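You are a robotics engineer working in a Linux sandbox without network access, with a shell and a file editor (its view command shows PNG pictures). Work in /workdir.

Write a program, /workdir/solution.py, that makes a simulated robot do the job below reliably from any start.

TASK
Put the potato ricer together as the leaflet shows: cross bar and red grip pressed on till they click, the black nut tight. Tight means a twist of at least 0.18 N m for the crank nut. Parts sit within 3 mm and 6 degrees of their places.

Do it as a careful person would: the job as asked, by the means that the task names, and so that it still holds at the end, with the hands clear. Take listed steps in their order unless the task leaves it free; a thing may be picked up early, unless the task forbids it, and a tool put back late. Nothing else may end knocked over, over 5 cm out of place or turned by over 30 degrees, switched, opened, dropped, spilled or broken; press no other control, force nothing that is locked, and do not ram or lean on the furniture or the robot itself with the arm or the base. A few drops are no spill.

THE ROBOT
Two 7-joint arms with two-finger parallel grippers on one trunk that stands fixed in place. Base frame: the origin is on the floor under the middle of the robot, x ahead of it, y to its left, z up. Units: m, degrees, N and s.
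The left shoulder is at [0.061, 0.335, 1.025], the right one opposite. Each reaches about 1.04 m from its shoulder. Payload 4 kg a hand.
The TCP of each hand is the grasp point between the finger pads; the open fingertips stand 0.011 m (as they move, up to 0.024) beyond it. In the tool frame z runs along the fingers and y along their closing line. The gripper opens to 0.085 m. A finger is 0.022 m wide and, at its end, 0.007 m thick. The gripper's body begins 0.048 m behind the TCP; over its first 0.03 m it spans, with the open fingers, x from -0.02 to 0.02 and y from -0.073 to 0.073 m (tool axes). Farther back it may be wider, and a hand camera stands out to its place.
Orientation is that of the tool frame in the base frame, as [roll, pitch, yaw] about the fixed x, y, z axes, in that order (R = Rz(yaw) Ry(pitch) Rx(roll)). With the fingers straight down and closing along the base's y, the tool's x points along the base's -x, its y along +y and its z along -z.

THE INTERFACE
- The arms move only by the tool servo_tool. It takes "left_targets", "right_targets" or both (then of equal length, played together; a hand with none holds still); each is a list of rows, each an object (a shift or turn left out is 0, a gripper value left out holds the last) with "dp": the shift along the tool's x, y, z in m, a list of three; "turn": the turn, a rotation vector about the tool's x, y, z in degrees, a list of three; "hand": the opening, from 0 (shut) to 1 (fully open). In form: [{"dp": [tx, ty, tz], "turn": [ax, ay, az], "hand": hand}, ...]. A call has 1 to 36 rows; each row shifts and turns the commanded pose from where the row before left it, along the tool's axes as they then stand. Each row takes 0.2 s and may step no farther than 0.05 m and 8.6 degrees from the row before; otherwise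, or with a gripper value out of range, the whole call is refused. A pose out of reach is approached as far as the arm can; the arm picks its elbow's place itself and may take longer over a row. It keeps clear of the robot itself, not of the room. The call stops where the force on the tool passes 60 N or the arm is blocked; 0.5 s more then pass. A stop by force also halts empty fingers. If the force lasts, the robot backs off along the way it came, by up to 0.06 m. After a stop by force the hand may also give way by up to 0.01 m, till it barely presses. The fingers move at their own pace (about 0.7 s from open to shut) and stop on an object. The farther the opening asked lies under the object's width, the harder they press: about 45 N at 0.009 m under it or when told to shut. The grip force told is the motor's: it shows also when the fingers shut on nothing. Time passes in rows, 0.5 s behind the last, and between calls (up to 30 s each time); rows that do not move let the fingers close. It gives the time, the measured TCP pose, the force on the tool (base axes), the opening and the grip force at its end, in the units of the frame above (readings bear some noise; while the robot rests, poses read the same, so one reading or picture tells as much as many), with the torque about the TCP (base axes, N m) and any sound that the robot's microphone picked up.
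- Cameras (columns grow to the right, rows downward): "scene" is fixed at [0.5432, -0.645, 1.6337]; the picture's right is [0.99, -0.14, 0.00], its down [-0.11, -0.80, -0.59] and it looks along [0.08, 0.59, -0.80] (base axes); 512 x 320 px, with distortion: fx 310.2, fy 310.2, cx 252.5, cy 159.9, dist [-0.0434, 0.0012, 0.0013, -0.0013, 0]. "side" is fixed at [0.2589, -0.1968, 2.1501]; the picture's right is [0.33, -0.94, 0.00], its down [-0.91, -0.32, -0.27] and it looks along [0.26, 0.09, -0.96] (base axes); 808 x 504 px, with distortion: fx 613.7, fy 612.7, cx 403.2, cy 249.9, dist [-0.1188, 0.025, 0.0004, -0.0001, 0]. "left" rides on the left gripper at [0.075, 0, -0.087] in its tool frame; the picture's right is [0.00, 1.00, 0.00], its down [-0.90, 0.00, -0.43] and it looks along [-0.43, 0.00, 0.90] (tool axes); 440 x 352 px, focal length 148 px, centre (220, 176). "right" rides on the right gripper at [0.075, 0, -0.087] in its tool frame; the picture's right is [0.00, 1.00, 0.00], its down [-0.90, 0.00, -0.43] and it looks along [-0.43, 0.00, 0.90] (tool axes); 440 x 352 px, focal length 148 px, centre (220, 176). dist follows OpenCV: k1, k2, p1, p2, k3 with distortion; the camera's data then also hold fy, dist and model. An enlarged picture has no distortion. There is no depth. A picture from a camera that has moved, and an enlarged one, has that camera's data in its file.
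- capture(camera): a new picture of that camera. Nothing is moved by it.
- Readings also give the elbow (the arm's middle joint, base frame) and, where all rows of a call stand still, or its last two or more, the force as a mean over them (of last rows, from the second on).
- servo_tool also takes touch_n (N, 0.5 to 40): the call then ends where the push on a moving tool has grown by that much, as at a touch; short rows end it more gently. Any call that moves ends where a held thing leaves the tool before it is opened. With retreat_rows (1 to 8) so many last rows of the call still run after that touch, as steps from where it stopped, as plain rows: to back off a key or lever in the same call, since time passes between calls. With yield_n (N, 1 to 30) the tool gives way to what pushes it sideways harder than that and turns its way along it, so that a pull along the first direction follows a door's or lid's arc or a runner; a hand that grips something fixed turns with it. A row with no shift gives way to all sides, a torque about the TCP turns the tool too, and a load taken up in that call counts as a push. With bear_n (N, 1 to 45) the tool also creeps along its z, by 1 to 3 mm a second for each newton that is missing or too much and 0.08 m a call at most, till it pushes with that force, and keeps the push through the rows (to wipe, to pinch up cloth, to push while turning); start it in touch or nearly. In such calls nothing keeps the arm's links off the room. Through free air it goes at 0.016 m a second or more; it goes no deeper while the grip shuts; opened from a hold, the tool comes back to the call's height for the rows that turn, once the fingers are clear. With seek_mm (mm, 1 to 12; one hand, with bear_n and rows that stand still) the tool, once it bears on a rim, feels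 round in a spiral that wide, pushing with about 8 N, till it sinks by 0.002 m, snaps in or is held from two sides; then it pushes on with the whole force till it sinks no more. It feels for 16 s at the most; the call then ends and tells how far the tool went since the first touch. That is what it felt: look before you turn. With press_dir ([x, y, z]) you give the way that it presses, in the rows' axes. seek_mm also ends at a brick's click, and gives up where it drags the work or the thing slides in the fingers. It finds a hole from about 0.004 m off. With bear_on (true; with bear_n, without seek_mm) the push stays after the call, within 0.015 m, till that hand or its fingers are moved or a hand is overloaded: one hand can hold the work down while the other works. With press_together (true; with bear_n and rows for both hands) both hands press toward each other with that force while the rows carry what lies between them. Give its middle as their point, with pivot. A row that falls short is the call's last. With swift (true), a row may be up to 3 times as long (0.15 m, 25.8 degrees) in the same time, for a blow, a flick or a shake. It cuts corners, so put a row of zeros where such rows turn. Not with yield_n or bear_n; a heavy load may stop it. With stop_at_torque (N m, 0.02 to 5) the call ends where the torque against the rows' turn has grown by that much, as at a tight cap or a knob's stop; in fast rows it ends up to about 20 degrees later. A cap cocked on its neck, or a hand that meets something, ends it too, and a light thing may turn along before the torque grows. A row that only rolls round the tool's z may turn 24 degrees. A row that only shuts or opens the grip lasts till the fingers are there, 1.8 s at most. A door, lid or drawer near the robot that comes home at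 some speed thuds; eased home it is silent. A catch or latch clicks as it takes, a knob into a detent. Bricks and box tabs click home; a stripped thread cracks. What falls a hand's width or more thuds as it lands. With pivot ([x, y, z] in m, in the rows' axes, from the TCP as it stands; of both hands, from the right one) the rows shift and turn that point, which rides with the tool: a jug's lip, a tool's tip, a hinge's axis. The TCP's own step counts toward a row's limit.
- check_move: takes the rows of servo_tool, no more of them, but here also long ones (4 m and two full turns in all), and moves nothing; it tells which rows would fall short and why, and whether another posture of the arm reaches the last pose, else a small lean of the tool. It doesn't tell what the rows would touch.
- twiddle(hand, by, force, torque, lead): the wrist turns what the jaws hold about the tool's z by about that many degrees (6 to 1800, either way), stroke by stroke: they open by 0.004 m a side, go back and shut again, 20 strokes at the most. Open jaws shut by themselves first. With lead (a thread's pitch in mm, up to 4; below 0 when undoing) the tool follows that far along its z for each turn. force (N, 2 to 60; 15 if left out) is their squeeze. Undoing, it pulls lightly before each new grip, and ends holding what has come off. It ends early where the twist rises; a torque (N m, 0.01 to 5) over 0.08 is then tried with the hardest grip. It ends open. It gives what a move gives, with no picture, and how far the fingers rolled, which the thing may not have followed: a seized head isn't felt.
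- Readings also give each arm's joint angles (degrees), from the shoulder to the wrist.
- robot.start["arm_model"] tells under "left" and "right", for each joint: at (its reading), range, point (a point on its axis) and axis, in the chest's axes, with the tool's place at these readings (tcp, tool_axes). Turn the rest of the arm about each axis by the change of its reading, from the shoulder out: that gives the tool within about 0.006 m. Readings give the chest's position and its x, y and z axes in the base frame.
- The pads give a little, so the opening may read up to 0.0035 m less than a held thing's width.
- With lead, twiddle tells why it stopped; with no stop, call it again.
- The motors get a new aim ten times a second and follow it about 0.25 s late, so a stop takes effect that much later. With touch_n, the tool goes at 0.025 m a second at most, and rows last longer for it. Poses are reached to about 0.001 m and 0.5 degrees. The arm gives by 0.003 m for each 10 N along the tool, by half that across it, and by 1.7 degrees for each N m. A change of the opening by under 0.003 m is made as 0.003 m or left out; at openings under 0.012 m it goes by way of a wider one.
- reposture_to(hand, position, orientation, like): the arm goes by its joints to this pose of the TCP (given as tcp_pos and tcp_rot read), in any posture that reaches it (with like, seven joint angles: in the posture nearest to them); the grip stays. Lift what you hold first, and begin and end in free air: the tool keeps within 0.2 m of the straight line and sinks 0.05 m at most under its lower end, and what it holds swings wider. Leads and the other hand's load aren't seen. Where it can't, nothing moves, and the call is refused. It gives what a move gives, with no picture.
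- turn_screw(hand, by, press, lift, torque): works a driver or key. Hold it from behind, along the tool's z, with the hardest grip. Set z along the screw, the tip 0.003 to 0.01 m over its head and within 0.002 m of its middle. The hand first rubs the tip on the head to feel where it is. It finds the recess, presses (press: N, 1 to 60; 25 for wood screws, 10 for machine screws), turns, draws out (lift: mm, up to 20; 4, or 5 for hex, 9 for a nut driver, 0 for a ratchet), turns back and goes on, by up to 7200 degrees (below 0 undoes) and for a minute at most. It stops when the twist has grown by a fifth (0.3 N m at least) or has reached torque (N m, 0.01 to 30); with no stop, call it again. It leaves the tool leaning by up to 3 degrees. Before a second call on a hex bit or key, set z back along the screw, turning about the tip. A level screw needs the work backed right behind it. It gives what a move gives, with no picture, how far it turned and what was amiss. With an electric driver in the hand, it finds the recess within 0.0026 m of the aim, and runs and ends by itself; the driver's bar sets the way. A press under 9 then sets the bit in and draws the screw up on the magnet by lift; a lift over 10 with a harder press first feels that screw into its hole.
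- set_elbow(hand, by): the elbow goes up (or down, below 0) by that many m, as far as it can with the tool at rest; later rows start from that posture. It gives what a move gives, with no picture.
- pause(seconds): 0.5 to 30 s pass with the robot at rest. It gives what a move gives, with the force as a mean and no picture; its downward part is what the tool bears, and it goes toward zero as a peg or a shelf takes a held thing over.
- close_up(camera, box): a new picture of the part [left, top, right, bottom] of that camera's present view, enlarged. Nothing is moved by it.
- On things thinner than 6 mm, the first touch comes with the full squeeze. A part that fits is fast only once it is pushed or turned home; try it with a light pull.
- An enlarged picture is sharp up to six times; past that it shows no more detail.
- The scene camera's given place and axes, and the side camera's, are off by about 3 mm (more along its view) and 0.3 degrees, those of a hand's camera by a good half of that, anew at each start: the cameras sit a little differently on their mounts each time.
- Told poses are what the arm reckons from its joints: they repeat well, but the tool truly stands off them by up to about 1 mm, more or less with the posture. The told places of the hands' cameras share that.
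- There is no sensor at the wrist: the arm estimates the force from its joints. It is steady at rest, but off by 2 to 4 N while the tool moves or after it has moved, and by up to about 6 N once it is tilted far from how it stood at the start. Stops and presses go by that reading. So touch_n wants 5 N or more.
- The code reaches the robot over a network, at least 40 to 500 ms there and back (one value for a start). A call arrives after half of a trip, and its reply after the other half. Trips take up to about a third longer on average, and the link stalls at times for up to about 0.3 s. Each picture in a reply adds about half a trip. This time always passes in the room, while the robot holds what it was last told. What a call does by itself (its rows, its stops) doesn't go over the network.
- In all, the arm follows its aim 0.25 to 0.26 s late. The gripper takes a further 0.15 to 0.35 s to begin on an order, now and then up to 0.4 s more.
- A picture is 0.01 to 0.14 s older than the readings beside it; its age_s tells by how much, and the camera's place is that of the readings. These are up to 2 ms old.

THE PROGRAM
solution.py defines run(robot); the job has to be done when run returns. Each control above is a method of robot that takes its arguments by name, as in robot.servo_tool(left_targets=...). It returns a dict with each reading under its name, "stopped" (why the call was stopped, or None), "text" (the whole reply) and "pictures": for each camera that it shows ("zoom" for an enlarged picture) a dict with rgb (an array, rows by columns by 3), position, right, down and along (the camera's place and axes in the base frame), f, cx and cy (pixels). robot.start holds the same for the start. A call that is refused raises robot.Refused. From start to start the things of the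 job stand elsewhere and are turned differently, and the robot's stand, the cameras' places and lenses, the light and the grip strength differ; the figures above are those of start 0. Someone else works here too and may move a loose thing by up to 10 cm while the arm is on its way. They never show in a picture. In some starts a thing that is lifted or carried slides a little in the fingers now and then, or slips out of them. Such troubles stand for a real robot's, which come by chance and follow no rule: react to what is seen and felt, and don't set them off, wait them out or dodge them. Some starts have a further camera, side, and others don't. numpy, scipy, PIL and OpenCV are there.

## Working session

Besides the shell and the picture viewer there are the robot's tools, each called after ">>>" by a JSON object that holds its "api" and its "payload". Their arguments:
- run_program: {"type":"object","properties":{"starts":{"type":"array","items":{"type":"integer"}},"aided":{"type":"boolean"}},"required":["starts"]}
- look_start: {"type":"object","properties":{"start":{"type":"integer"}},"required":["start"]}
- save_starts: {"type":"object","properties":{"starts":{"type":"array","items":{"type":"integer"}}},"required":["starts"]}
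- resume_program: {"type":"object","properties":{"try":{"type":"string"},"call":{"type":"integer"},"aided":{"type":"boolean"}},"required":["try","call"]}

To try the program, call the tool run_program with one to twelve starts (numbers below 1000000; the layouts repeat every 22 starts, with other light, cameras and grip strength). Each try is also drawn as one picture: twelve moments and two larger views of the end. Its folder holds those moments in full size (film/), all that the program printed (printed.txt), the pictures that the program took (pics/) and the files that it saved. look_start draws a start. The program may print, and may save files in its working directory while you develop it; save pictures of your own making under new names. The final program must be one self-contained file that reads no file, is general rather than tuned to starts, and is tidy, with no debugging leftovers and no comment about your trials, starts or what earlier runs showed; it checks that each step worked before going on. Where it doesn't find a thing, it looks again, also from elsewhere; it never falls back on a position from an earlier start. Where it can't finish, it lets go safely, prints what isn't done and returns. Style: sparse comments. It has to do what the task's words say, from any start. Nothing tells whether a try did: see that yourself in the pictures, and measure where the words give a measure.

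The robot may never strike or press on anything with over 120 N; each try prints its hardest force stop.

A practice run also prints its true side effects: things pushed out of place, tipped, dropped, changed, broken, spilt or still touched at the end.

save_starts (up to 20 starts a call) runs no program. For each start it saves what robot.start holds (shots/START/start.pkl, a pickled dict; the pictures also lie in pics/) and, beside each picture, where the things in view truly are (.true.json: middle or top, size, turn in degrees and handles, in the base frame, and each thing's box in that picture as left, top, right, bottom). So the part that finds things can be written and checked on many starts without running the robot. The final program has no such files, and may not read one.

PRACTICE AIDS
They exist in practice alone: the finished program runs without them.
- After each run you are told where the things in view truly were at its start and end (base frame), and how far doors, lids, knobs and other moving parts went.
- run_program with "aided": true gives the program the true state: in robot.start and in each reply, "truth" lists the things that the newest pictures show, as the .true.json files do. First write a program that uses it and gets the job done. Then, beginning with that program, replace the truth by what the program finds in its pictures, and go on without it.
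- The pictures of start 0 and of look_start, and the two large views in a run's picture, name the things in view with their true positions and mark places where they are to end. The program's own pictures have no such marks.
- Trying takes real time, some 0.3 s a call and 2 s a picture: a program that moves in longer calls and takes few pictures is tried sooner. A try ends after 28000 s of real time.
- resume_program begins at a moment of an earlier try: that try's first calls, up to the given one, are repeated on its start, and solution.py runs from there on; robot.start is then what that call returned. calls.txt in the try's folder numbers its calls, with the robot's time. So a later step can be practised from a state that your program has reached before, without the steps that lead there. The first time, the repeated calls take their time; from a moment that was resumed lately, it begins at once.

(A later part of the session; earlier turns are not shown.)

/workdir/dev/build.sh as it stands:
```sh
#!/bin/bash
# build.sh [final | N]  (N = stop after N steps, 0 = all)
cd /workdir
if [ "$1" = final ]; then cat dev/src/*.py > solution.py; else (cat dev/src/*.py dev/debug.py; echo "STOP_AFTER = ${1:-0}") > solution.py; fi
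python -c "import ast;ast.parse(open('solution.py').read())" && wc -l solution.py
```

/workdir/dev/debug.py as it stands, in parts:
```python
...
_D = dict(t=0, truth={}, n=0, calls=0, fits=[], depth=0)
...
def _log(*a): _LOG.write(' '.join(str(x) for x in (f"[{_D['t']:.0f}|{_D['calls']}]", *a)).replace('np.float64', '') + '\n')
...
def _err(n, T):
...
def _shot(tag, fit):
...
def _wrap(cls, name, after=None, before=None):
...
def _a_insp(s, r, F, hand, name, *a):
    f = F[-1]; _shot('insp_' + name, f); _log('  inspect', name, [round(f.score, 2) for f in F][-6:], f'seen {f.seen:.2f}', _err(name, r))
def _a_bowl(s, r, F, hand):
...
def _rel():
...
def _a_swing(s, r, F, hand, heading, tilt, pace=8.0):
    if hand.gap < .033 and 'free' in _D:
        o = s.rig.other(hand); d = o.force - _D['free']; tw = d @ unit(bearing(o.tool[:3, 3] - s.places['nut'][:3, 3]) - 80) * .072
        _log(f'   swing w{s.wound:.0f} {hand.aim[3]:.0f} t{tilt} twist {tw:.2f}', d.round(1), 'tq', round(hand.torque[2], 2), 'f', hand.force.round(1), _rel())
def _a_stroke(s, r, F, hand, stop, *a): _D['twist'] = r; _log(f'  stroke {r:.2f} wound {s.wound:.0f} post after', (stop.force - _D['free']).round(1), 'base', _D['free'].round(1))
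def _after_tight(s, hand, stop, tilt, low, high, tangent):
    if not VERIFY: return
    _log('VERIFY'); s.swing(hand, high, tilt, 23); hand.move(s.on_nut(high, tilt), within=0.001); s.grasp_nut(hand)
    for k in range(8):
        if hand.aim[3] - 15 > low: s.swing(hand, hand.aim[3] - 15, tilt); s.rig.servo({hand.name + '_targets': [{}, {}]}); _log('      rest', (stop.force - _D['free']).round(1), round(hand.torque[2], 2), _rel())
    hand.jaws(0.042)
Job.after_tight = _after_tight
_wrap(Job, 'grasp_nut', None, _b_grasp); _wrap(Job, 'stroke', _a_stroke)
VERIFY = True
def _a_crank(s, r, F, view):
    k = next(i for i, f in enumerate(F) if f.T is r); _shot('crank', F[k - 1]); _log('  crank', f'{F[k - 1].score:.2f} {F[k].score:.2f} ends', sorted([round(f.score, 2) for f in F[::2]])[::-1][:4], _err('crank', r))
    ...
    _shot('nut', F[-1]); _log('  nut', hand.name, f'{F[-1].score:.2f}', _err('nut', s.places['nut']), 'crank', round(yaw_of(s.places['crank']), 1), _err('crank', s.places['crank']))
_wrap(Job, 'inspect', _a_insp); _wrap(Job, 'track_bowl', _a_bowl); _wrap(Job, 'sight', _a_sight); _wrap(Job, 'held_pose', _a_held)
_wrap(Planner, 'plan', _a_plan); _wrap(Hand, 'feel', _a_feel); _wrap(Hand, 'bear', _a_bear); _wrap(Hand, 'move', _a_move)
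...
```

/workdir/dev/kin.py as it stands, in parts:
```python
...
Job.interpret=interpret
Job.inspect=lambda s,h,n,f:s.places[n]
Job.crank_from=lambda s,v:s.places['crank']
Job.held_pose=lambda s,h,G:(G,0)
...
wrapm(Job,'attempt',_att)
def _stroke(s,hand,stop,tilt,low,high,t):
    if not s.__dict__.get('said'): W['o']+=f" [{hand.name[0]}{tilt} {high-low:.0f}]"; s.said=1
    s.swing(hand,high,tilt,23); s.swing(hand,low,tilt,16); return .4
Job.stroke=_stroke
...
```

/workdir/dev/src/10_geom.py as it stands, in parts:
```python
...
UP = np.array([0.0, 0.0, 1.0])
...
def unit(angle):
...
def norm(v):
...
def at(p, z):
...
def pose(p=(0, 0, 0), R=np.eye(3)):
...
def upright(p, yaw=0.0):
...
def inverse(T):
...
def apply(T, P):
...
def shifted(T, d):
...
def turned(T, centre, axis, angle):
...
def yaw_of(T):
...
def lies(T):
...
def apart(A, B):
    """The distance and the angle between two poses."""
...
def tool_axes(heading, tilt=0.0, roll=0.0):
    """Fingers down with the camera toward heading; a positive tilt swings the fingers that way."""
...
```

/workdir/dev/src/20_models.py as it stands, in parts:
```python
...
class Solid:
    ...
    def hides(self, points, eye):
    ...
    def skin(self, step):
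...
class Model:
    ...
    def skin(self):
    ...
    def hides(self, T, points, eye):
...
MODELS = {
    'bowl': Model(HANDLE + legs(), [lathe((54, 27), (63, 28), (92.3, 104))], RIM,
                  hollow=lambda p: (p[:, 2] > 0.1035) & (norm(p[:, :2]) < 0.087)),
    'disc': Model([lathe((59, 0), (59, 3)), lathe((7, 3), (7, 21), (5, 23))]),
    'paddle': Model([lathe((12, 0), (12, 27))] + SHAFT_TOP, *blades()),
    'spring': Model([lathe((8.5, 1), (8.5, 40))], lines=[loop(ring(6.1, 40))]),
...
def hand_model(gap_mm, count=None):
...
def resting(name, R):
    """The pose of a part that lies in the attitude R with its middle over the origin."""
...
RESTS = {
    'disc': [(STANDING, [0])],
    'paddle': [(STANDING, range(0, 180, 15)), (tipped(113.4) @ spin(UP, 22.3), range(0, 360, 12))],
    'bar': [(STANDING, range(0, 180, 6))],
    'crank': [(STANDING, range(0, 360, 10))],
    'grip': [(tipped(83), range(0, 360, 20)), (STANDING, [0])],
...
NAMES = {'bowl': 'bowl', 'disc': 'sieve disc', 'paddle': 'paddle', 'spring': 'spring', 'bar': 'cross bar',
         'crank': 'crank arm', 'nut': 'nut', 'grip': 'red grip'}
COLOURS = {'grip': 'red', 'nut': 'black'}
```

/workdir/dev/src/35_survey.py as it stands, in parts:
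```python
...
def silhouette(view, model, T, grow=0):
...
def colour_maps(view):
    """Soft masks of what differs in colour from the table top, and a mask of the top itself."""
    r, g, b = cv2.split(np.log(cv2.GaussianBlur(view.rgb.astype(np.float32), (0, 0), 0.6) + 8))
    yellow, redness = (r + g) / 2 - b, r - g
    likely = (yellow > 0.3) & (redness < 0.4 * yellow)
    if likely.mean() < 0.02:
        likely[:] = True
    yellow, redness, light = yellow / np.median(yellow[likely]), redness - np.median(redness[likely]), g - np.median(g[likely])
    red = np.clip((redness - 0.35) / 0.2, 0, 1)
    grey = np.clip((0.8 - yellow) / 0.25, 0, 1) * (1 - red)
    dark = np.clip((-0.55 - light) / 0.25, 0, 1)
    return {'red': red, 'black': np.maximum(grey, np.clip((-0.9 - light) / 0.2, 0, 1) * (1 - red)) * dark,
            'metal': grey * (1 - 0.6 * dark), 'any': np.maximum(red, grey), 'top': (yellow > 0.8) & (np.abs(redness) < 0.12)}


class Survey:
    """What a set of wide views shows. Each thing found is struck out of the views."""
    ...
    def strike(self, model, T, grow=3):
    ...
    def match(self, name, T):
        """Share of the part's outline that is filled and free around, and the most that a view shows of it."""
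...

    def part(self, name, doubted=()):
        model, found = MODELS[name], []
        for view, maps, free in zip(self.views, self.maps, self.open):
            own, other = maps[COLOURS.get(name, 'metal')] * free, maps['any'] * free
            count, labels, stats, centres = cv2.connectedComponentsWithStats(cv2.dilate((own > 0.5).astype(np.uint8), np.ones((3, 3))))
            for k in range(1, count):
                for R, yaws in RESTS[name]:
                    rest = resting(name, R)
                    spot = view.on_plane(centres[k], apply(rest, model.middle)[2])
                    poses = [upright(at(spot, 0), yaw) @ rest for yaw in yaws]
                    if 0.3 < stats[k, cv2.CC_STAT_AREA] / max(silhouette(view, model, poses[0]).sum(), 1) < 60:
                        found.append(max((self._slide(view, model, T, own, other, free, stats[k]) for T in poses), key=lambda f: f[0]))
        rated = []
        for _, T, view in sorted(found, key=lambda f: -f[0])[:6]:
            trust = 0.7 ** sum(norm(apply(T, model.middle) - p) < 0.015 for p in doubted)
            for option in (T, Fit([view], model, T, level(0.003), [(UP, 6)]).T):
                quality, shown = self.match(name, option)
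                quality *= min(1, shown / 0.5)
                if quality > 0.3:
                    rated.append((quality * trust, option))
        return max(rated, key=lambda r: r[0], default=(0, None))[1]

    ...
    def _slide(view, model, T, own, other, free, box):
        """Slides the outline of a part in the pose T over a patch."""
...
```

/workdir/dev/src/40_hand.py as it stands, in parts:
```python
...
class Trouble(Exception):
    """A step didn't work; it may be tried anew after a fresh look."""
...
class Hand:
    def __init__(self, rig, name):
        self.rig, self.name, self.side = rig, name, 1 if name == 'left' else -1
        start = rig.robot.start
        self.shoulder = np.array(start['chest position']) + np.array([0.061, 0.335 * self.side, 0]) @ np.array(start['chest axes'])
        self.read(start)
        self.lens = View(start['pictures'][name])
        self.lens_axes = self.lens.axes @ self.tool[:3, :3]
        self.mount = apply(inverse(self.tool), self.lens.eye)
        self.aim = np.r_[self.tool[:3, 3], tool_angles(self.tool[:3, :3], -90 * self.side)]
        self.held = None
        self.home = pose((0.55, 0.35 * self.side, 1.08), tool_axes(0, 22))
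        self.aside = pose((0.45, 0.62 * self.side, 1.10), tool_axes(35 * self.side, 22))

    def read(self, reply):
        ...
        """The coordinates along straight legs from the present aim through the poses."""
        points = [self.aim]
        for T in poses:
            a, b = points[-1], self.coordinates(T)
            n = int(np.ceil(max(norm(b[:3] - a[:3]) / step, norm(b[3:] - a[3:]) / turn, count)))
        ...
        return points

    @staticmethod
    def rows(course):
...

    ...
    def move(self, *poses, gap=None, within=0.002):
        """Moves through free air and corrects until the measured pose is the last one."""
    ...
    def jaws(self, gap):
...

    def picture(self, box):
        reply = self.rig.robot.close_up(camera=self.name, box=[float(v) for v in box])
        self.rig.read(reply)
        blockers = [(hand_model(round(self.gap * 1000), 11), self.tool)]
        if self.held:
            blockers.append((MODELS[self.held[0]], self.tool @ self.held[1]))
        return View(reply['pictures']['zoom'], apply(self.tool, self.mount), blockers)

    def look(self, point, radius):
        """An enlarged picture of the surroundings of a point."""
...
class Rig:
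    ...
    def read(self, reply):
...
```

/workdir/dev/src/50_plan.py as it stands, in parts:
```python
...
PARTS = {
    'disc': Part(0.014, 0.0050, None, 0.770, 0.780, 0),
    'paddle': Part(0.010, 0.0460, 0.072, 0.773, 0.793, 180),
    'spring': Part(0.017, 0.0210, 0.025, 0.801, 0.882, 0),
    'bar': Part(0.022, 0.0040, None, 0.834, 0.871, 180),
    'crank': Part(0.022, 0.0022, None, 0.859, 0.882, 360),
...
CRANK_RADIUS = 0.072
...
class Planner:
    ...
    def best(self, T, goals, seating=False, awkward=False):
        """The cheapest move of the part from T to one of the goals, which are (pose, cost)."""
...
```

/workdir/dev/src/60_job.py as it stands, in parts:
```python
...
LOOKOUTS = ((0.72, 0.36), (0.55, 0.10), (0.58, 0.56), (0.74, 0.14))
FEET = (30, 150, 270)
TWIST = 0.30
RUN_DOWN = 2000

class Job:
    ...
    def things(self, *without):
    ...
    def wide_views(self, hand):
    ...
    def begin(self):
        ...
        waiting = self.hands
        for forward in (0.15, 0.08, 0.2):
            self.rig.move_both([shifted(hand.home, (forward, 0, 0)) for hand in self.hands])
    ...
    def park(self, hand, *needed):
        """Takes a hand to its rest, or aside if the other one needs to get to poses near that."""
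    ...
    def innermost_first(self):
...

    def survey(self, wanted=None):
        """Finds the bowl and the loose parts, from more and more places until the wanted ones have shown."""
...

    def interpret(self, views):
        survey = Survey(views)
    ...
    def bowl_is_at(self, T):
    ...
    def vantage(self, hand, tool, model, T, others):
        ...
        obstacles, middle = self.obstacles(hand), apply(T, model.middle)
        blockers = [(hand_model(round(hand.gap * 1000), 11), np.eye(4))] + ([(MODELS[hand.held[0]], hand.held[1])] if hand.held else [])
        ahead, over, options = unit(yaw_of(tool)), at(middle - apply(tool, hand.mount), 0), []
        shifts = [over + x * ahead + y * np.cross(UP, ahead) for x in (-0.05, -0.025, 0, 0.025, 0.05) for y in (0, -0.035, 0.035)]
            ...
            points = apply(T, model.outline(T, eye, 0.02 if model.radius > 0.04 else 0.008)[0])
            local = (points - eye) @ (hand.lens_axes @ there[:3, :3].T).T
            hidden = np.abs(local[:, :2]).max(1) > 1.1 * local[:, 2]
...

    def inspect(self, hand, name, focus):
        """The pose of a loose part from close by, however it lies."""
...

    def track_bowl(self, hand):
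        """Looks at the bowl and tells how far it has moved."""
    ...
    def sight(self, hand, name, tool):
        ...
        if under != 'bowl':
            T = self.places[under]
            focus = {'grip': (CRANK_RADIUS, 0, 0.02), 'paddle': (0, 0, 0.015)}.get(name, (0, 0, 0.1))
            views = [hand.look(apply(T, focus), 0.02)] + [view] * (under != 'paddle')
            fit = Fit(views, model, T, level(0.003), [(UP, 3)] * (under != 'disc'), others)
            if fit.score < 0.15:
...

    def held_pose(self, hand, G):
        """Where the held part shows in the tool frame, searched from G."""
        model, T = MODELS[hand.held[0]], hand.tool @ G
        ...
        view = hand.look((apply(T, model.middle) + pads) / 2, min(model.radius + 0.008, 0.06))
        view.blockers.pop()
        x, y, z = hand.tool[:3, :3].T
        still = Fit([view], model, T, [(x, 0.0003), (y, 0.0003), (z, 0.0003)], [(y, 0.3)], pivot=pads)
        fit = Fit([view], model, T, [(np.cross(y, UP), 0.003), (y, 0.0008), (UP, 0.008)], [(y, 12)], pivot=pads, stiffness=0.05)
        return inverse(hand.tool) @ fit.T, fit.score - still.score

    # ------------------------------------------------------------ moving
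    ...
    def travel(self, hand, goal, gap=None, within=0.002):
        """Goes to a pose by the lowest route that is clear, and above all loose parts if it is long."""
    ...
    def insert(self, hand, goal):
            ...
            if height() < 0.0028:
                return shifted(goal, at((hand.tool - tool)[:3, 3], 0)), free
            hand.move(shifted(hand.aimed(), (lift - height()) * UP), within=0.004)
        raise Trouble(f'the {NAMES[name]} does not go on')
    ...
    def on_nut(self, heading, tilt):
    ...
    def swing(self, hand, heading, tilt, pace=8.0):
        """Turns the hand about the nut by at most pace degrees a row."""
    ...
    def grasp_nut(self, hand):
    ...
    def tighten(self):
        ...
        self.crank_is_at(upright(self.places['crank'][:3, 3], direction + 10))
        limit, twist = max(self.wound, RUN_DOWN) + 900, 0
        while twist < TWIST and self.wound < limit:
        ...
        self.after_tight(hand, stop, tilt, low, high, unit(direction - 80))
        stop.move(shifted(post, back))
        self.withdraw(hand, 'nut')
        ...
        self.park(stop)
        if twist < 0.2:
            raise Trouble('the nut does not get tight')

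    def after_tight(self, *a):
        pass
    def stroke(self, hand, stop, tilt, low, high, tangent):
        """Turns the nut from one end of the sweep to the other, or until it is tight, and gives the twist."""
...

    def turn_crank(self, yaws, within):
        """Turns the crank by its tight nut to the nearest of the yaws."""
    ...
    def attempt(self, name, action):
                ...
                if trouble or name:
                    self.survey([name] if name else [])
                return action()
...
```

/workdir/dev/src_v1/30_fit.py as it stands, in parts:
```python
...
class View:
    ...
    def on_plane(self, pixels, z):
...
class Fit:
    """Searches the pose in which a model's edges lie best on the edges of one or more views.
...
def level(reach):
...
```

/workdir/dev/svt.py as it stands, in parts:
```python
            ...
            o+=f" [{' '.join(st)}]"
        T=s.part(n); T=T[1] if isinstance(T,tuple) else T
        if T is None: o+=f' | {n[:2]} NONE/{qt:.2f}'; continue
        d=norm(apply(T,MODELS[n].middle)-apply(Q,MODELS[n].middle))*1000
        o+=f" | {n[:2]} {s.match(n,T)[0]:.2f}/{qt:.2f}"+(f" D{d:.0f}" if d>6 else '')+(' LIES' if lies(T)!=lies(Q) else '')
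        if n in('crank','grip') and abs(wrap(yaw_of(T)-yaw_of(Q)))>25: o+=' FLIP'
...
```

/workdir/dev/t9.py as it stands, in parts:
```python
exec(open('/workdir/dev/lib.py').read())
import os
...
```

```bash
cd /workdir/dev; cat > ed.py <<'E'
def sub(f,a,b):
    f={'G':'src/10_geom.py','M':'src/20_models.py','F':'src/30_fit.py','S':'src/35_survey.py','H':'src/40_hand.py','P':'src/50_plan.py','J':'src/60_job.py','D':'debug.py','K':'kin.py'}[f]
    f='/workdir/dev/'+f; s=open(f).read(); assert s.count(a)==1,(f,s.count(a),a); open(f,'w').write(s.replace(a,b))
def between(f,a,b,new):
    g={'G':'src/10_geom.py','M':'src/20_models.py','F':'src/30_fit.py','S':'src/35_survey.py','H':'src/40_hand.py','P':'src/50_plan.py','J':'src/60_job.py','D':'debug.py','K':'kin.py'}[f]
    s=open('/workdir/dev/'+g).read(); i=s.index(a); j=s.index(b,i); sub(f,s[i:j],new)
E
python - <<'E'
from ed import *
sub('S',"""    return {'red': red, 'black': np.maximum(grey, np.clip((-0.9 - light) / 0.2, 0, 1) * (1 - red)) * dark,
            'metal': grey * (1 - 0.6 * dark), 'any'""","""    return {'red': red, 'black': grey * np.clip((-0.15 - light) / 0.45, 0, 1), 'metal': grey * (1 - 0.6 * dark),
            'any'""")
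between('S',"    def part(self","    @staticmethod",'''    def candidates(self, name):
        """For each way that a part can lie, the poses that match a patch, with their quality."""
        model, rests = MODELS[name], [(resting(name, R), yaws, []) for R, yaws in RESTS[name]]
        for view, maps, free in zip(self.views, self.maps, self.open):
            own, other = maps[COLOURS.get(name, 'metal')] * free, maps['any'] * free
            count, _, stats, centres = cv2.connectedComponentsWithStats(cv2.dilate((own > 0.5).astype(np.uint8), np.ones((3, 3))))
            for k, (rest, yaws, found) in itertools.product(range(1, count), rests):
                spot = view.on_plane(centres[k], apply(rest, model.middle)[2])
                poses = [upright(at(spot, 0), yaw) @ rest for yaw in yaws]
                if 0.3 < stats[k, cv2.CC_STAT_AREA] / max(silhouette(view, model, poses[0]).sum(), 1) < 60:
                    found.append(max((self._slide(view, model, T, own, other, free, stats[k]) for T in poses), key=lambda f: f[0]))
        for _, _, found in rests:
            rated = []
            for _, T, view in sorted(found, key=lambda f: -f[0])[:5]:
                for option in (T, Fit([view], model, T, level(0.003), [(UP, 6)]).T):
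                    quality, shown = self.match(name, option)
                    rated.append((quality * min(1, shown / 0.5), option))
            yield sorted((r for r in rated if r[0] > 0.3), key=lambda r: -r[0])

    def part(self, name, doubted):
        def trust(T):
            return 0.6 ** sum(norm(apply(T, MODELS[name].middle) - p) < 0.02 for p in doubted)

        rated = [(quality * 0.8 ** k * trust(T), T) for k, found in enumerate(self.candidates(name)) for quality, T in found]
        return max(rated, key=lambda r: r[0], default=(0, None))[1]

''')
between('J',"    def survey(self","    def interpret",'''    def survey(self, wanted):
        """Finds the bowl and the loose parts, from more and more places until the wanted one has shown."""
        views = []
        for hand in self.innermost_first():
            self.park(hand)
        for hand in self.hands:
            views += self.wide_views(hand)
        for lookout, hand in [(None, None), *itertools.product(LOOKOUTS, self.hands)]:
            if hand:
                self.travel(hand, pose((lookout[0], lookout[1] * hand.side, 1.08), tool_axes(0, 22)))
                views += self.wide_views(hand)
            seen = wanted in self.interpret(views) and (wanted == 'bowl' or self.confirm(wanted))
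            if hand:
                self.park(hand)
            if seen:
                return
        raise Trouble(f'the {NAMES[wanted]} is nowhere to be seen')

    def confirm(self, name):
        """Checks a find in an enlarged picture of the camera that sees it best."""
        points = apply(self.places[name], MODELS[name].skin[::20])

        def merit(hand):
            eye = apply(hand.tool, hand.mount)
            return (1.2 - hand.hidden(hand.tool, points, self.things(name)).mean()) / norm(points[0] - eye)

        fit = self.identify(max(self.hands, key=merit), name)
        if fit:
            self.places[name] = fit.T
        return bool(fit)

''')
between('J',"        blockers = [(hand_model(round(hand.gap","        ahead, over","")
between('J',"            local = (points - eye) @ (hand.lens_axes","            slant =","            hidden = hand.hidden(there, points, others)\n")
sub('H',"""    def picture(self, box):
        reply = self.rig.robot.close_up(camera=self.name, box=[float(v) for v in box])
        self.rig.read(reply)
        blockers = [(hand_model(round(self.gap * 1000), 11), self.tool)]
        if self.held:
            blockers.append((MODELS[self.held[0]], self.tool @ self.held[1]))
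        return View(reply['pictures']['zoom'], apply(self.tool, self.mount), blockers)
""",'''    def blockers(self, tool):
        held = [(MODELS[self.held[0]], tool @ self.held[1])] if self.held else []
        return [(hand_model(round(self.gap * 1000), 11), tool)] + held

    def hidden(self, tool, points, things):
        """Which points the camera would not see with the tool in a pose."""
        eye = apply(tool, self.mount)
        local = (points - eye) @ (self.lens_axes @ tool[:3, :3].T).T
        hidden = (np.abs(local[:, :2]) > [1.4, 1.1] * local[:, 2:]).any(1)
        for model, T in self.blockers(tool) + things:
            hidden |= model.hides(T, points, eye)
        return hidden

    def picture(self, box):
        reply = self.rig.robot.close_up(camera=self.name, box=[float(v) for v in box])
        self.rig.read(reply)
        return View(reply['pictures']['zoom'], apply(self.tool, self.mount), self.blockers(self.tool))
''')
between('J',"    def inspect(self","    def track_bowl",'''    def fit_loose(self, views, name, T, reach, turn):
        turns = [(UP, turn)] if PARTS[name].period or name == 'nut' or lies(T) else []
        return Fit(views, MODELS[name], T, level(reach), turns, self.things(name))

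    def identify(self, hand, name):
        """The fit of a loose part near its known place, however it lies; None if it isn't there."""
        model, T = MODELS[name], self.places[name]
        middle = apply(T, model.middle)
        view = hand.look(middle, model.radius + 0.025)
        survey = Survey([view])
        for thing in self.things(name):
            survey.strike(*thing)
        guesses = [T] + [found[0][1] for found in survey.candidates(name) if found]
        guesses += [turned(G, apply(G, model.middle), UP, 180) for G in guesses if name == 'crank' or lies(G)]
        fits = [self.fit_loose([view], name, G, 0.008, 15) for G in guesses]
        rates = [fit.score + 0.5 * survey.match(name, fit.T)[0] - 0.03 * (fit is not fits[0]) for fit in fits]
        fit = fits[int(np.argmax(rates))]
        if max(rates) > 0.47 and fit.score > 0.2:
            return fit
        self.doubted.append((name, middle))
        return None

    def inspect(self, hand, name, focus):
        """The pose of a loose part from close by, most exact around the focus."""
        model, T, fit = MODELS[name], self.places[name], self.identify(hand, name)
        if not fit:
            raise Trouble(f'the {NAMES[name]} is not where it was')
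        same = model.radius > 0.04 and apart(fit.T, T)[1] < 20
        focus = apply(fit.T @ inverse(T), focus) if same else apply(fit.T, model.middle)
        return self.fit_loose(fit.views + [hand.look(focus, 0.03)], name, fit.T, 0.002, 3).T

''')
sub('J',"self.survey([name] if name else [])","self.survey(name or 'bowl')")
sub('J',"""            T = self.places[under]
            focus = {""","""            T = self.places[under]
            T = T if name == 'grip' else upright(at(self.places['bowl'][:3, 3], T[2, 3]), yaw_of(T))
            focus = {""")
sub('J',"fit = Fit(views, model, T, level(0.003), [(UP, 3)] * (under != 'disc'), others)","fit = Fit(views, model, T, level(0.005), [(UP, 3)] * (under != 'disc'), others)")
sub('J',"""    def held_pose(self, hand, G):
        \"\"\"Where the held part shows in the tool frame, searched from G.\"\"\"""","""    def held_pose(self, hand, G):
        \"\"\"Where the held part shows in the tool frame, searched from G, and how much better that fits.\"\"\"""")
sub('J',"""        view.blockers.pop()
""","""        in_bowl = norm((pads - self.places['bowl'][:3, 3])[:2]) < 0.08
        view.blockers[-1:] = self.things(*['bowl'] * bool(in_bowl))
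""")
sub('J',"""        return inverse(hand.tool) @ fit.T, fit.score - still.score
""","""        return (inverse(hand.tool) @ fit.T, fit.score - still.score) if fit.score > 0.2 and fit.seen > 0.25 else (G, 0)
""")
sub('J',"""                return shifted(goal, at((hand.tool - tool)[:3, 3], 0)), free
""","""                drag = at((hand.tool - tool)[:3, 3], 0)
                self.bowl_is_at(shifted(self.places['bowl'], drag))
                return shifted(goal, drag), free
""")
between('J',"        limit, twist = max(self.wound","        stop.move(shifted(post, back))","""        limit, twists = max(self.wound, RUN_DOWN) + 900, [0]
        while min(twists) < TIGHT and self.wound < limit:
            twists = self.stroke(hand, stop, tilt, low, high, unit(direction - 80), twists[-1])
""")
sub('J',"        if twist < 0.2:\n","        if np.median(twists) < 0.2:\n")
between('J',"    def after_tight","    def turn_crank",'''    def stroke(self, hand, stop, tilt, low, high, tangent, twist):
        """Turns the nut through the sweep, or until the twist is high, and gives the twists on the way.

        The nut drags while it levels the crank, so only a stroke that is hard from its start shows it tight.
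        """
        self.swing(hand, high, tilt, 23)
        hand.move(self.on_nut(high, tilt), within=0.001)
        free, twists = stop.force, []
        self.grasp_nut(hand)
        while hand.aim[3] > low + 5 and max(twists, default=0) < TIGHT + 0.07:
            step = min(max(RUN_DOWN - self.wound, 30) if twist < 0.12 else 20, hand.aim[3] - low)
            self.swing(hand, hand.aim[3] - step, tilt, 8 if step <= 30 else 16 if tilt else 23)
            self.wound, twist = self.wound + step, (stop.force - free) @ tangent * CRANK_RADIUS
            twists.append(twist)
        hand.jaws(0.042)
        return twists

''')
sub('J',"TWIST = 0.30\n","TIGHT = 0.26\n")
sub('H',"pose((0.55, 0.35 * self.side, 1.08)","pose((0.51, 0.35 * self.side, 1.08)")
sub('J',"for forward in (0.15, 0.08, 0.2):","for forward in (0.19, 0.12, 0.23):")
between('D',"def _after_tight","_wrap(Job, 'grasp_nut'","")
sub('D',"VERIFY = True\n","")
sub('D',"""_D['twist'] = r; _log(f'  stroke {r:.2f} wound {s.wound:.0f} post after', (stop.force - _D['free']).round(1), 'base', _D['free'].round(1))""","""_D['twist'] = r[-1]; _log(f'  stroke wound {s.wound:.0f}', np.round(r, 2), 'post after', (stop.force - _D['free']).round(1), _rel())""")
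sub('D',"if hand.gap < .033 and 'free' in _D:","if hand.gap < .033 and 'free' in _D and s.wound >= RUN_DOWN and 'grip' not in s.fitted:")
sub('D',"_wrap(Job, 'inspect', _a_insp);","""def _a_ident(s, r, F, hand, name):
    F = [f for f in F if len(f.others)]
    _log('  ident', hand.name, name, sorted([round(f.score, 2) for f in F])[::-1][:4], (f'{r.score:.2f} seen {r.seen:.2f} ' + _err(name, r.T)) if r else 'NO')
    if not r or r.views[0].eye[2] > 1.1: _shot(('ident_' if r else 'NOident_') + name, r or F[0])
_wrap(Job, 'identify', _a_ident)
_wrap(Job, 'inspect', _a_insp);""")
sub('D',"[round(f.score, 2) for f in F][-6:], f'seen","round(f.score, 2), f'seen")
sub('K',"Job.inspect=lambda s,h,n,f:s.places[n]","Job.inspect=lambda s,h,n,f:s.places[n]\nJob.confirm=lambda s,n:True")
sub('K',"def _stroke(s,hand,stop,tilt,low,high,t):","def _stroke(s,hand,stop,tilt,low,high,t,tw):")
sub('K',"return .4","return [.4]")
E
sed -i 's/T=s.part(n);/T=s.part(n,[]);/' svt.py; (python svt.py 0 2 3 4 5 9 11 13 17 > /tmp/a.txt &) ; python svt.py 19 20 21 29 30 35 38 39 > /tmp/b.txt; sleep 8; sort -n /tmp/a.txt /tmp/b.txt; python kin.py 4 16 18
```

```text
0 /021_start1 | di 0.96/0.96 | pa 0.93/0.92 | ba 0.96/0.94 | cr 0.83/0.69 | gr 0.84/0.77 | nu 0.63/0.63 | sp 0.68/0.65
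2 /021_start7 | gr 0.71/0.44 FLIP
3 /022_start0 | di 0.97/0.96 | pa 0.95/0.94 | ba 0.89/0.86 | cr 0.79/0.77 | gr 0.81/0.79 | nu 0.60/0.56 | sp 0.81/0.78
4 022_start10 | di 0.97/0.96 | pa 0.87/0.86 | ba 0.89/0.88 | cr 0.78/0.78 | gr 0.81/0.81 FLIP | nu 0.63/0.62 | sp 0.60/0.56
5 022_start11 | di 0.97/0.96 | pa 0.87/0.84 | ba 0.90/0.80 | cr 0.85/0.76 | gr 0.84/0.82 FLIP | nu 0.74/0.73 | sp 0.80/0.68
9 /022_start2 | di 0.99/0.99 | pa 0.93/0.91 | ba 0.78/0.79 | cr 0.78/0.78 | gr 0.80/0.81 | nu 0.62/0.62 | sp 0.57/0.55
11 022_start20 | di 0.98/0.97 | pa 0.93/0.92 | ba 0.87/0.77 | cr 0.86/0.85 | gr 0.81/0.79 FLIP | nu 0.72/0.73 | sp 0.74/0.70
13 /022_start4 | di 0.97/0.96 | pa 0.92/0.85 | ba 0.94/0.92 | cr 0.84/0.77 | gr 0.81/0.76 FLIP | nu 0.59/0.58 | sp 0.54/0.46
17 /022_start6 | di 0.98/0.97 | pa 0.87/0.84 | ba 0.92/0.87 | cr 0.91/0.90 | gr 0.80/0.81 | nu 0.53/0.46 | sp 0.69/0.68
19 /022_start8 | di 0.94/0.93 | pa 0.92/0.90 | ba 0.89/0.82 | cr 0.74/0.73 | gr 0.85/0.80 FLIP | nu 0.65/0.64 | sp 0.42/0.39
20 /022_start9 | di 0.96/0.95 | pa 0.88/0.86 | ba 0.89/0.80 | cr 0.94/0.92 | gr 0.83/0.82 | nu 0.67/0.67 | sp 0.81/0.77
21 023_start16 | di 0.99/0.98 | pa 0.93/0.92 | ba 0.92/0.91 | cr 0.83/0.76 | gr 0.82/0.78 FLIP | nu 0.57/0.57 | sp 0.77/0.74
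29 /023_start2 | pa 0.93/0.91 | ba 0.80/0.80 | cr 0.77/0.78 | gr 0.80/0.80 | nu 0.64/0.64 D214 | sp 0.54/0.47
30 /023_start2 | ba 0.83/0.83 | cr 0.83/0.83 | gr 0.74/0.78 FLIP | nu 0.74/0.64 D287 | sp 0.53/0.24 D36 LIES
35 /023_start6 | di 0.98/0.97 | pa 0.87/0.85 | ba 0.92/0.85 | cr 0.90/0.90 | gr 0.78/0.81 | nu 0.52/0.47 | sp 0.70/0.68
38 /023_start6 | ba 0.92/0.85 | cr 0.90/0.90 | gr 0.80/0.81 | nu 0.63/0.49 D267
39 /023_start6 | cr 0.90/0.90 | gr 0.80/0.82 | nu 0.67/0.49 D548
 4 |di r10:1 |pa r10:0 |sp r10:0 |ba r20:1 |cr l10:0 |nu r10:0 [l0 200] |gr r65:26 r-20:7 r-0:0 || room 3 grip L0.731 t331 cpu11
16 |di r-0:0 |pa r10:0 |sp r-0:0 |ba l10:9s l20:1 |cr l10:1 |nu l45:9 l10:0 [r0 210] |gr l-20:9 l10:0 || room 11 press L0.726 t350 cpu7
18 |di l10:1 |pa r20:1 |sp r20:0 |ba l10:7 |cr l10:1 |nu r20:0 [l7 160] |gr l-20:8 l20:0 || room 11 press L0.729 t303 cpu3
```

```bash
cd /workdir/dev; sed -i 's/(f" D{d:.0f}" if d>6/(f" D{d:.0f} {T[:2,3].round(2)}" if d>6/' svt.py; python svt.py 29 30 38 39; python - <<'E'
from ed import *
sub('S',"'black': grey * np.clip((-0.15 - light) / 0.45, 0, 1), 'metal': grey * (1 - 0.6 * dark),\n            'any'","'black': np.clip((0.95 - yellow) / 0.25, 0, 1) * (1 - red) * np.clip((-0.15 - light) / 0.35, 0, 1),\n            'metal': grey * (1 - 0.6 * dark), 'any'")
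E
(python svt.py 0 3 4 5 9 11 13 17 > /tmp/a.txt &) ; python svt.py 19 20 21 29 30 35 38 39 > /tmp/b.txt; sleep 4; sort -n /tmp/a.txt /tmp/b.txt | sed 's/|.*| nu/ nu/'
```

```text
29 /023_start2 | pa 0.93/0.91 | ba 0.80/0.80 | cr 0.77/0.78 | gr 0.80/0.80 | nu 0.64/0.64 D214 [ 0.5  -0.42] | sp 0.54/0.47
30 /023_start2 | ba 0.83/0.83 | cr 0.83/0.83 | gr 0.74/0.78 FLIP | nu 0.74/0.64 D287 [ 0.5 -0.3] | sp 0.53/0.24 D36 [ 0.52 -0.41] LIES
38 /023_start6 | ba 0.92/0.85 | cr 0.90/0.90 | gr 0.80/0.81 | nu 0.63/0.49 D267 [ 0.5  -0.42]
39 /023_start6 | cr 0.90/0.90 | gr 0.80/0.82 | nu 0.67/0.49 D548 [0.5  0.39]
0 /021_start1  nu 0.73/0.73 | sp 0.68/0.65
3 /022_start0  nu 0.72/0.68 | sp 0.81/0.78
4 022_start10  nu 0.80/0.77 | sp 0.60/0.56
5 022_start11  nu 0.88/0.84 | sp 0.80/0.68
9 /022_start2  nu 0.73/0.72 | sp 0.57/0.55
11 022_start20  nu 0.88/0.89 | sp 0.74/0.70
13 /022_start4  nu 0.71/0.70 | sp 0.54/0.46
17 /022_start6  nu 0.62/0.58 | sp 0.69/0.68
19 /022_start8  nu 0.76/0.76 | sp 0.42/0.39
20 /022_start9  nu 0.78/0.78 | sp 0.81/0.77
21 023_start16  nu 0.71/0.70 | sp 0.77/0.74
29 /023_start2  nu 0.79/0.75 D213 [ 0.5  -0.42] | sp 0.58/0.49
30 /023_start2  nu 0.83/0.74 D286 [ 0.5 -0.3] | sp 0.53/0.24 D36 [ 0.52 -0.41] LIES
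35 /023_start6  nu 0.62/0.58 | sp 0.70/0.68
38 /023_start6  nu 0.88/0.61 D266 [ 0.5  -0.42]
39 /023_start6  nu 0.86/0.63 D266 [ 0.5  -0.42]
```

```bash
cd /workdir; dev/build.sh 0
cat > dev/lg.sh <<'E'
#!/bin/bash
# brief log: lg.sh RUN_start [pattern]
grep -v -E "truth|aligned|calib|swing" /workdir/runs/$1/log.txt | grep -E "${2:-!!|\*|plan|fail|NO|stroke|cannot|seek}" | cut -c1-${3:-170}
E
chmod +x dev/lg.sh
```

```text
1848 solution.py
```

>>> {"api": "run_program", "payload": {"starts": [4,6,18], "aided": true}}

```text
start 4: the program ran to its end; ended at 660 s after 478 calls; force stops 0; side effects: none; picture: runs/024_start4/film.png
truly, at the start (base frame, m): ricer bowl middle [0.661, 0.05, 0.792], turned -90.0 degrees; sieve disc middle [0.609, -0.247, 0.751], turned -95.0 degrees; pressing paddle middle [0.778, -0.377, 0.794], turned -75.0 degrees; coil spring middle [0.626, -0.343, 0.76], turned 74.0 degrees; crank arm middle [0.748, 0.346, 0.754], turned -145.0 degrees; cross bar middle [0.52, 0.219, 0.752], turned 82.0 degrees; crank nut middle [0.717, -0.162, 0.749], turned 158.0 degrees; crank grip middle [0.83, -0.005, 0.753], turned -102.0 degrees
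truly, at the end (base frame, m): ricer bowl middle [0.662, 0.05, 0.792], turned -90.0 degrees; sieve disc middle [0.67, 0.001, 0.781], turned -77.0 degrees; pressing paddle middle [0.67, 0.0, 0.828], turned 81.0 degrees; coil spring middle [0.67, 0.0, 0.822], turned -147.0 degrees; crank arm middle [0.67, -0.035, 0.872], turned -91.0 degrees; cross bar middle [0.671, 0.0, 0.845], turned 90.0 degrees; crank nut middle [0.67, -0.001, 0.88], turned 80.0 degrees; crank grip middle [0.669, -0.071, 0.883], turned -105.0 degrees
[610] Trying again: the right hand fell short of its pose.
[611] Trying again: the right hand fell short of its pose.
[632] Trying again: the right hand fell short of its pose.
[632] Trying again: the right hand fell short of its pose.
[633] Trying again: the right hand fell short of its pose.
[634] Trying again: the right hand fell short of its pose.
[656] The potato ricer is put together.
[660] clicks 2 twist 0.48 cpu 55

start 6: the program ran to its end; ended at 706 s after 479 calls; force stops 0; side effects: none; picture: runs/024_start6/film.png
truly, at the start (base frame, m): ricer bowl middle [0.647, 0.047, 0.792], turned -85.0 degrees; sieve disc middle [0.554, -0.347, 0.751], turned -82.0 degrees; pressing paddle middle [0.641, -0.187, 0.794], turned -95.0 degrees; coil spring middle [0.794, -0.28, 0.76], turned -151.0 degrees; crank arm middle [0.7, 0.326, 0.754], turned 172.0 degrees; cross bar middle [0.58, 0.143, 0.752], turned -97.0 degrees; crank nut middle [0.501, -0.158, 0.749], turned -42.0 degrees; crank grip middle [0.821, 0.075, 0.753], turned -98.0 degrees
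truly, at the end (base frame, m): ricer bowl middle [0.643, 0.056, 0.792], turned -86.0 degrees; sieve disc middle [0.655, 0.008, 0.781], turned -50.0 degrees; pressing paddle middle [0.655, 0.007, 0.828], turned 86.0 degrees; coil spring middle [0.655, 0.008, 0.822], turned -4.0 degrees; crank arm middle [0.658, -0.027, 0.872], turned -86.0 degrees; cross bar middle [0.655, 0.007, 0.845], turned -84.0 degrees; crank nut middle [0.655, 0.006, 0.88], turned -85.0 degrees; crank grip middle [0.66, -0.064, 0.883], turned 148.0 degrees
[291] Trying again: the nut is not where it was.
[700] The potato ricer is put together.
[706] clicks 2 twist 0.37 cpu 54

start 18: the program ran to its end; ended at 599 s after 421 calls; force stops 0; side effects: none; picture: runs/024_start18/film.png
truly, at the start (base frame, m): ricer bowl middle [0.71, 0.097, 0.792], turned -110.0 degrees; sieve disc middle [0.565, -0.185, 0.751], turned 89.0 degrees; pressing paddle middle [0.834, -0.19, 0.794], turned 102.0 degrees; coil spring middle [0.728, -0.189, 0.76], turned 64.0 degrees; crank arm middle [0.698, 0.37, 0.754], turned 71.0 degrees; cross bar middle [0.606, 0.389, 0.752], turned -105.0 degrees; crank nut middle [0.682, -0.337, 0.749], turned -80.0 degrees; crank grip middle [0.522, 0.186, 0.753], turned -134.0 degrees
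truly, at the end (base frame, m): ricer bowl middle [0.71, 0.097, 0.792], turned -110.0 degrees; sieve disc middle [0.7, 0.048, 0.781], turned 105.0 degrees; pressing paddle middle [0.701, 0.047, 0.827], turned 62.0 degrees; coil spring middle [0.7, 0.046, 0.822], turned -16.0 degrees; crank arm middle [0.688, 0.015, 0.872], turned -111.0 degrees; cross bar middle [0.701, 0.047, 0.845], turned 70.0 degrees; crank nut middle [0.7, 0.046, 0.88], turned 88.0 degrees; crank grip middle [0.675, -0.019, 0.883], turned 116.0 degrees
[595] The potato ricer is put together.
[599] clicks 2 twist 0.45 cpu 44
```

```bash
cd /workdir; for s in 4 6 18; do echo == $s; dev/lg.sh 024_start$s '!!|\*|plan|fail|NO|cannot|seek|stroke wound 2' 200; done
```

```text
== 4
[8|9] plan disc right cost 0.5 FINAL [ 0.608 -0.248  0.771] [15. 10.  0.] -> [ 0.67  -0.001  0.77 ] [30. 10.  0.] slide [0. 0.]
[44|39] plan paddle right cost 0.4 FINAL [ 0.778 -0.378  0.812] [ 0. 10.  0.] -> [ 0.669 -0.001  0.773] [46. 10.  0.] slide [0. 0.]
[85|71] plan spring right cost 0.2 FINAL [ 0.626 -0.344  0.786] [ 0. 10.  0.] -> [ 0.67  -0.001  0.801] [30. 10.  0.] slide [0. 0.]
[122|103] plan bar right cost 1.4 FINAL [0.52  0.216 0.77 ] [82. 20.  0.] -> [ 0.671 -0.001  0.834] [90. 20.  0.] slide [0. 0.]
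[176|143]    * heard: snap
[183|154] plan crank left cost 0.3 FINAL [0.776 0.364 0.768] [34. 10.  0.] -> [ 0.671 -0.001  0.859] [-28.  10.   0.] slide [0. 0.]
[223|189] plan nut right cost 0.4 FINAL [ 0.717 -0.163  0.768] [60. 10.  0.] -> [ 0.67  -0.001  0.877] [22. 10.  0.] slide [0. 0.]
[252|207]    * the right tool went since the first touch: [-0.0032, 0.005, -0.0052] | stopped in row 4 (right hand): it sank and bears again, or is held from two sides; the commanded pose is now t
[252|207]    bear 10 {'seek_mm': 3} f [-0.7 -2.3  0.6] h -0.5
[426|293]   stroke wound 2107 [ 0.02  0.02  0.03 -0.07 -0.06] post after [ 0.5 -1.1  0.3] nut-crank 31 crank -138 nz 0.871
[447|306]   stroke wound 2307 [0.02 0.05 0.14 0.19 0.24 0.27 0.2  0.28 0.39] post after [-0.8 -0.8 -1.8] nut-crank -159 crank -136 nz 0.87
[458|312]   stroke wound 2347 [0.22 0.39] post after [ 0.3 -0.8 -0.5] nut-crank -176 crank -137 nz 0.871
[464|317]   stroke wound 2367 [0.48] post after [-0.1  1.2  1. ] nut-crank 170 crank -137 nz 0.871
[489|339] plan grip right cost 23.9 stage [ 0.827 -0.02   0.763] [79. 60.  0.] -> [ 0.606 -0.326  0.752] [-45.  60.   0.] slide [0. 0.]
[531|359] plan grip right cost 7.0 stage [ 0.625 -0.345  0.769] [-45. -20.   0.] -> [ 0.6  -0.32  0.74] [-30.  63.   0.] slide [0. 0.]
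[551|374] plan grip right cost 0.0 FINAL [ 0.6  -0.32  0.78] [ 0. -0.  0.] -> [ 0.601 -0.001  0.865] [30. -0.  0.] slide [0. 0.]
[589|407]    * heard: snap
[610|425] !! Trying again: the right hand fell short of its pose.
[611|426] !! Trying again: the right hand fell short of its pose.
[632|442] !! Trying again: the right hand fell short of its pose.
[632|443] !! Trying again: the right hand fell short of its pose.
[633|444] !! Trying again: the right hand fell short of its pose.
[634|445] !! Trying again: the right hand fell short of its pose.
[656|463] !! The potato ricer is put together.
[660|465] !! clicks 2 twist 0.48 cpu 55
== 6
[8|9] plan disc right cost 0.5 FINAL [ 0.551 -0.348  0.771] [ 0. 10.  0.] -> [ 0.658 -0.002  0.77 ] [30. 10.  0.] slide [0. 0.]
[51|26]    * the right tool went since the first touch: [-0.003, 0.0007, -0.0061]
[51|26]    bear 10 {'seek_mm': 3} f [-1.2 -7.   9.3] h -2.4
[64|42] plan paddle right cost 0.3 FINAL [ 0.639 -0.188  0.812] [-15.  10.   0.] -> [ 0.655 -0.001  0.773] [50. 10.  0.] slide [0. 0.]
[106|77] plan spring right cost 0.5 FINAL [ 0.789 -0.28   0.786] [ 0. 20.  0.] -> [ 0.655 -0.001  0.801] [30. 20.  0.] slide [0. 0.]
[144|107] plan bar left cost 8.1 stage [0.58  0.145 0.78 ] [-15.  -0.   0.] -> [0.62 0.46 0.74] [82. -0.  0.] slide [-0.02  0.01]
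[172|124] plan bar left cost 0.8 FINAL [0.619 0.46  0.77 ] [ 0. 10.  0.] -> [ 0.656 -0.001  0.834] [-85.  10.   0.] slide [0. 0.]
[216|144]    * the left tool went since the first touch: [-0.0023, 0.0076, -0.0002]
[216|144]    bear 10 {'seek_mm': 3} f [-3.6 -4.4  9.8] h 0.0
[235|162]    * heard: snap
[243|173] plan crank left cost 0.1 FINAL [0.733 0.323 0.768] [-8. 10.  0.] -> [0.654 0.008 0.859] [-30.  10.   0.] slide [0. 0.]
[281|205] plan nut left cost 0.1 FINAL [ 0.499 -0.158  0.768] [-45.  10.   0.] -> [0.655 0.007 0.877] [-29.  10.   0.] slide [0. 0.]
[291|208]   ident left nut [(0.1)] NO
[291|208] fail inspect [(0.1)]
[291|208] !! Trying again: the nut is not where it was.
[300|216] plan nut right cost 0.1 FINAL [ 0.585 -0.173  0.768] [15. 10.  0.] -> [0.655 0.007 0.877] [25. 10.  0.] slide [0. 0.]
[343|238]    * the right tool went since the first touch: [-0.0018, -0.0016, 0.0001]
[343|238]    bear 10 {'seek_mm': 3} f [ 4.1 -2.3  6.7] h 4.6
[361|251]    * the right tool went since the first touch: [-0.003, 0.0045, -0.0051] | stopped in row 4 (right hand): it sank and bears again, or is held from two sides; the commanded pose is now t
[361|251]    bear 10 {'seek_mm': 3} f [ 1.2  0.4 -0.9] h -0.7
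[517|328]   stroke wound 2035 [0.04 0.03 0.04] post after [-0.4  0.  -0.1] nut-crank -46 crank -122 nz 0.871
[534|339]   stroke wound 2245 [ 0.01  0.02 -0.03 -0.03  0.06  0.09  0.21] post after [-0.3  2.6  1.7] nut-crank 106 crank -121 nz 0.871
[549|347]   stroke wound 2345 [0.02 0.11 0.26 0.36] post after [ 0.6 -1.6 -1.1] nut-crank 22 crank -122 nz 0.871
[558|353]   stroke wound 2385 [0.26 0.48] post after [ 0.3  1.4 -1.2] nut-crank 12 crank -122 nz 0.871
[564|358]   stroke wound 2405 [0.37] post after [-1.7 -1.8  2.3] nut-crank 0 crank -121 nz 0.871
[592|382] plan grip left cost 16.4 stage [0.819 0.08  0.767] [-53.  30.   0.] -> [0.574 0.126 0.752] [-0. 30.  0.] slide [0. 0.]
[620|398] plan grip left cost 7.6 stage [0.551 0.149 0.768] [-45.  40.   0.] -> [0.62 0.32 0.74] [ 75. -43.   0.] slide [0. 0.]
[641|413] plan grip left cost 0.0 FINAL [0.62 0.32 0.78] [ 0. -0.  0.] -> [0.584 0.003 0.865] [-30.  -0.   0.] slide [0. 0.]
[679|444]    * heard: snap
[700|462] !! The potato ricer is put together.
[706|464] !! clicks 2 twist 0.37 cpu 54
== 18
[9|9] plan disc left cost 0.6 FINAL [ 0.564 -0.185  0.771] [-45.  10.   0.] -> [0.699 0.047 0.77 ] [-31.  10.   0.] slide [0. 0.]
[54|40] plan paddle right cost 0.9 FINAL [ 0.831 -0.191  0.812] [ 0. 20.  0.] -> [0.699 0.049 0.773] [54. 20.  0.] slide [0. 0.]
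[100|74] plan spring right cost 0.5 FINAL [ 0.724 -0.19   0.786] [15. 20.  0.] -> [0.701 0.047 0.801] [30. 20.  0.] slide [0. 0.]
[143|106] plan bar left cost 6.9 FINAL [0.605 0.389 0.77 ] [75. 10.  0.] -> [0.702 0.048 0.834] [-110.   10.    0.] slide [0. 0.]
[191|138]    * heard: snap
[200|150] plan crank left cost 0.9 FINAL [0.683 0.337 0.768] [71. 10.  0.] -> [0.7   0.049 0.859] [-24.  10.   0.] slide [0. 0.]
[236|182] plan nut right cost 0.5 FINAL [ 0.679 -0.337  0.769] [ 0. 20.  0.] -> [0.701 0.049 0.877] [36. 20.  0.] slide [0. 0.]
[311|231]   stroke wound 220 [0.04] post after [0.1 0.  0.1] nut-crank 122 crank -122 nz 0.876
[444|297]   stroke wound 2140 [0.01 0.03 0.02 0.05 0.04 0.03] post after [-0.7  0.2  0.3] nut-crank 16 crank -121 nz 0.871
[458|305]   stroke wound 2240 [0.14 0.21 0.05 0.45] post after [ 2.8 -2.4 -0.3] nut-crank -55 crank -119 nz 0.871
[472|315]   stroke wound 2360 [0.18 0.2  0.23 0.29 0.27 0.35] post after [ 1.3 -0.1  0.4] nut-crank -155 crank -119 nz 0.871
[481|320]   stroke wound 2380 [0.45] post after [-1.2  1.  -0.2] nut-crank -161 crank -121 nz 0.871
[510|343] plan grip left cost 7.7 stage [0.527 0.192 0.769] [ 46. -20.   0.] -> [ 0.56 -0.1   0.74] [-45.  63.   0.] slide [0. 0.]
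[536|360] plan grip left cost 0.5 FINAL [ 0.559 -0.099  0.782] [-45.  20.   0.] -> [ 0.712 -0.022  0.865] [-30.  20.   0.] slide [0. 0.]
[579|394]    * heard: snap | stopped in row 6 (left hand): the arm was blocked; the commanded pose is now the measured one
[595|408] !! The potato ricer is put together.
[599|409] !! clicks 2 twist 0.45 cpu 44
```

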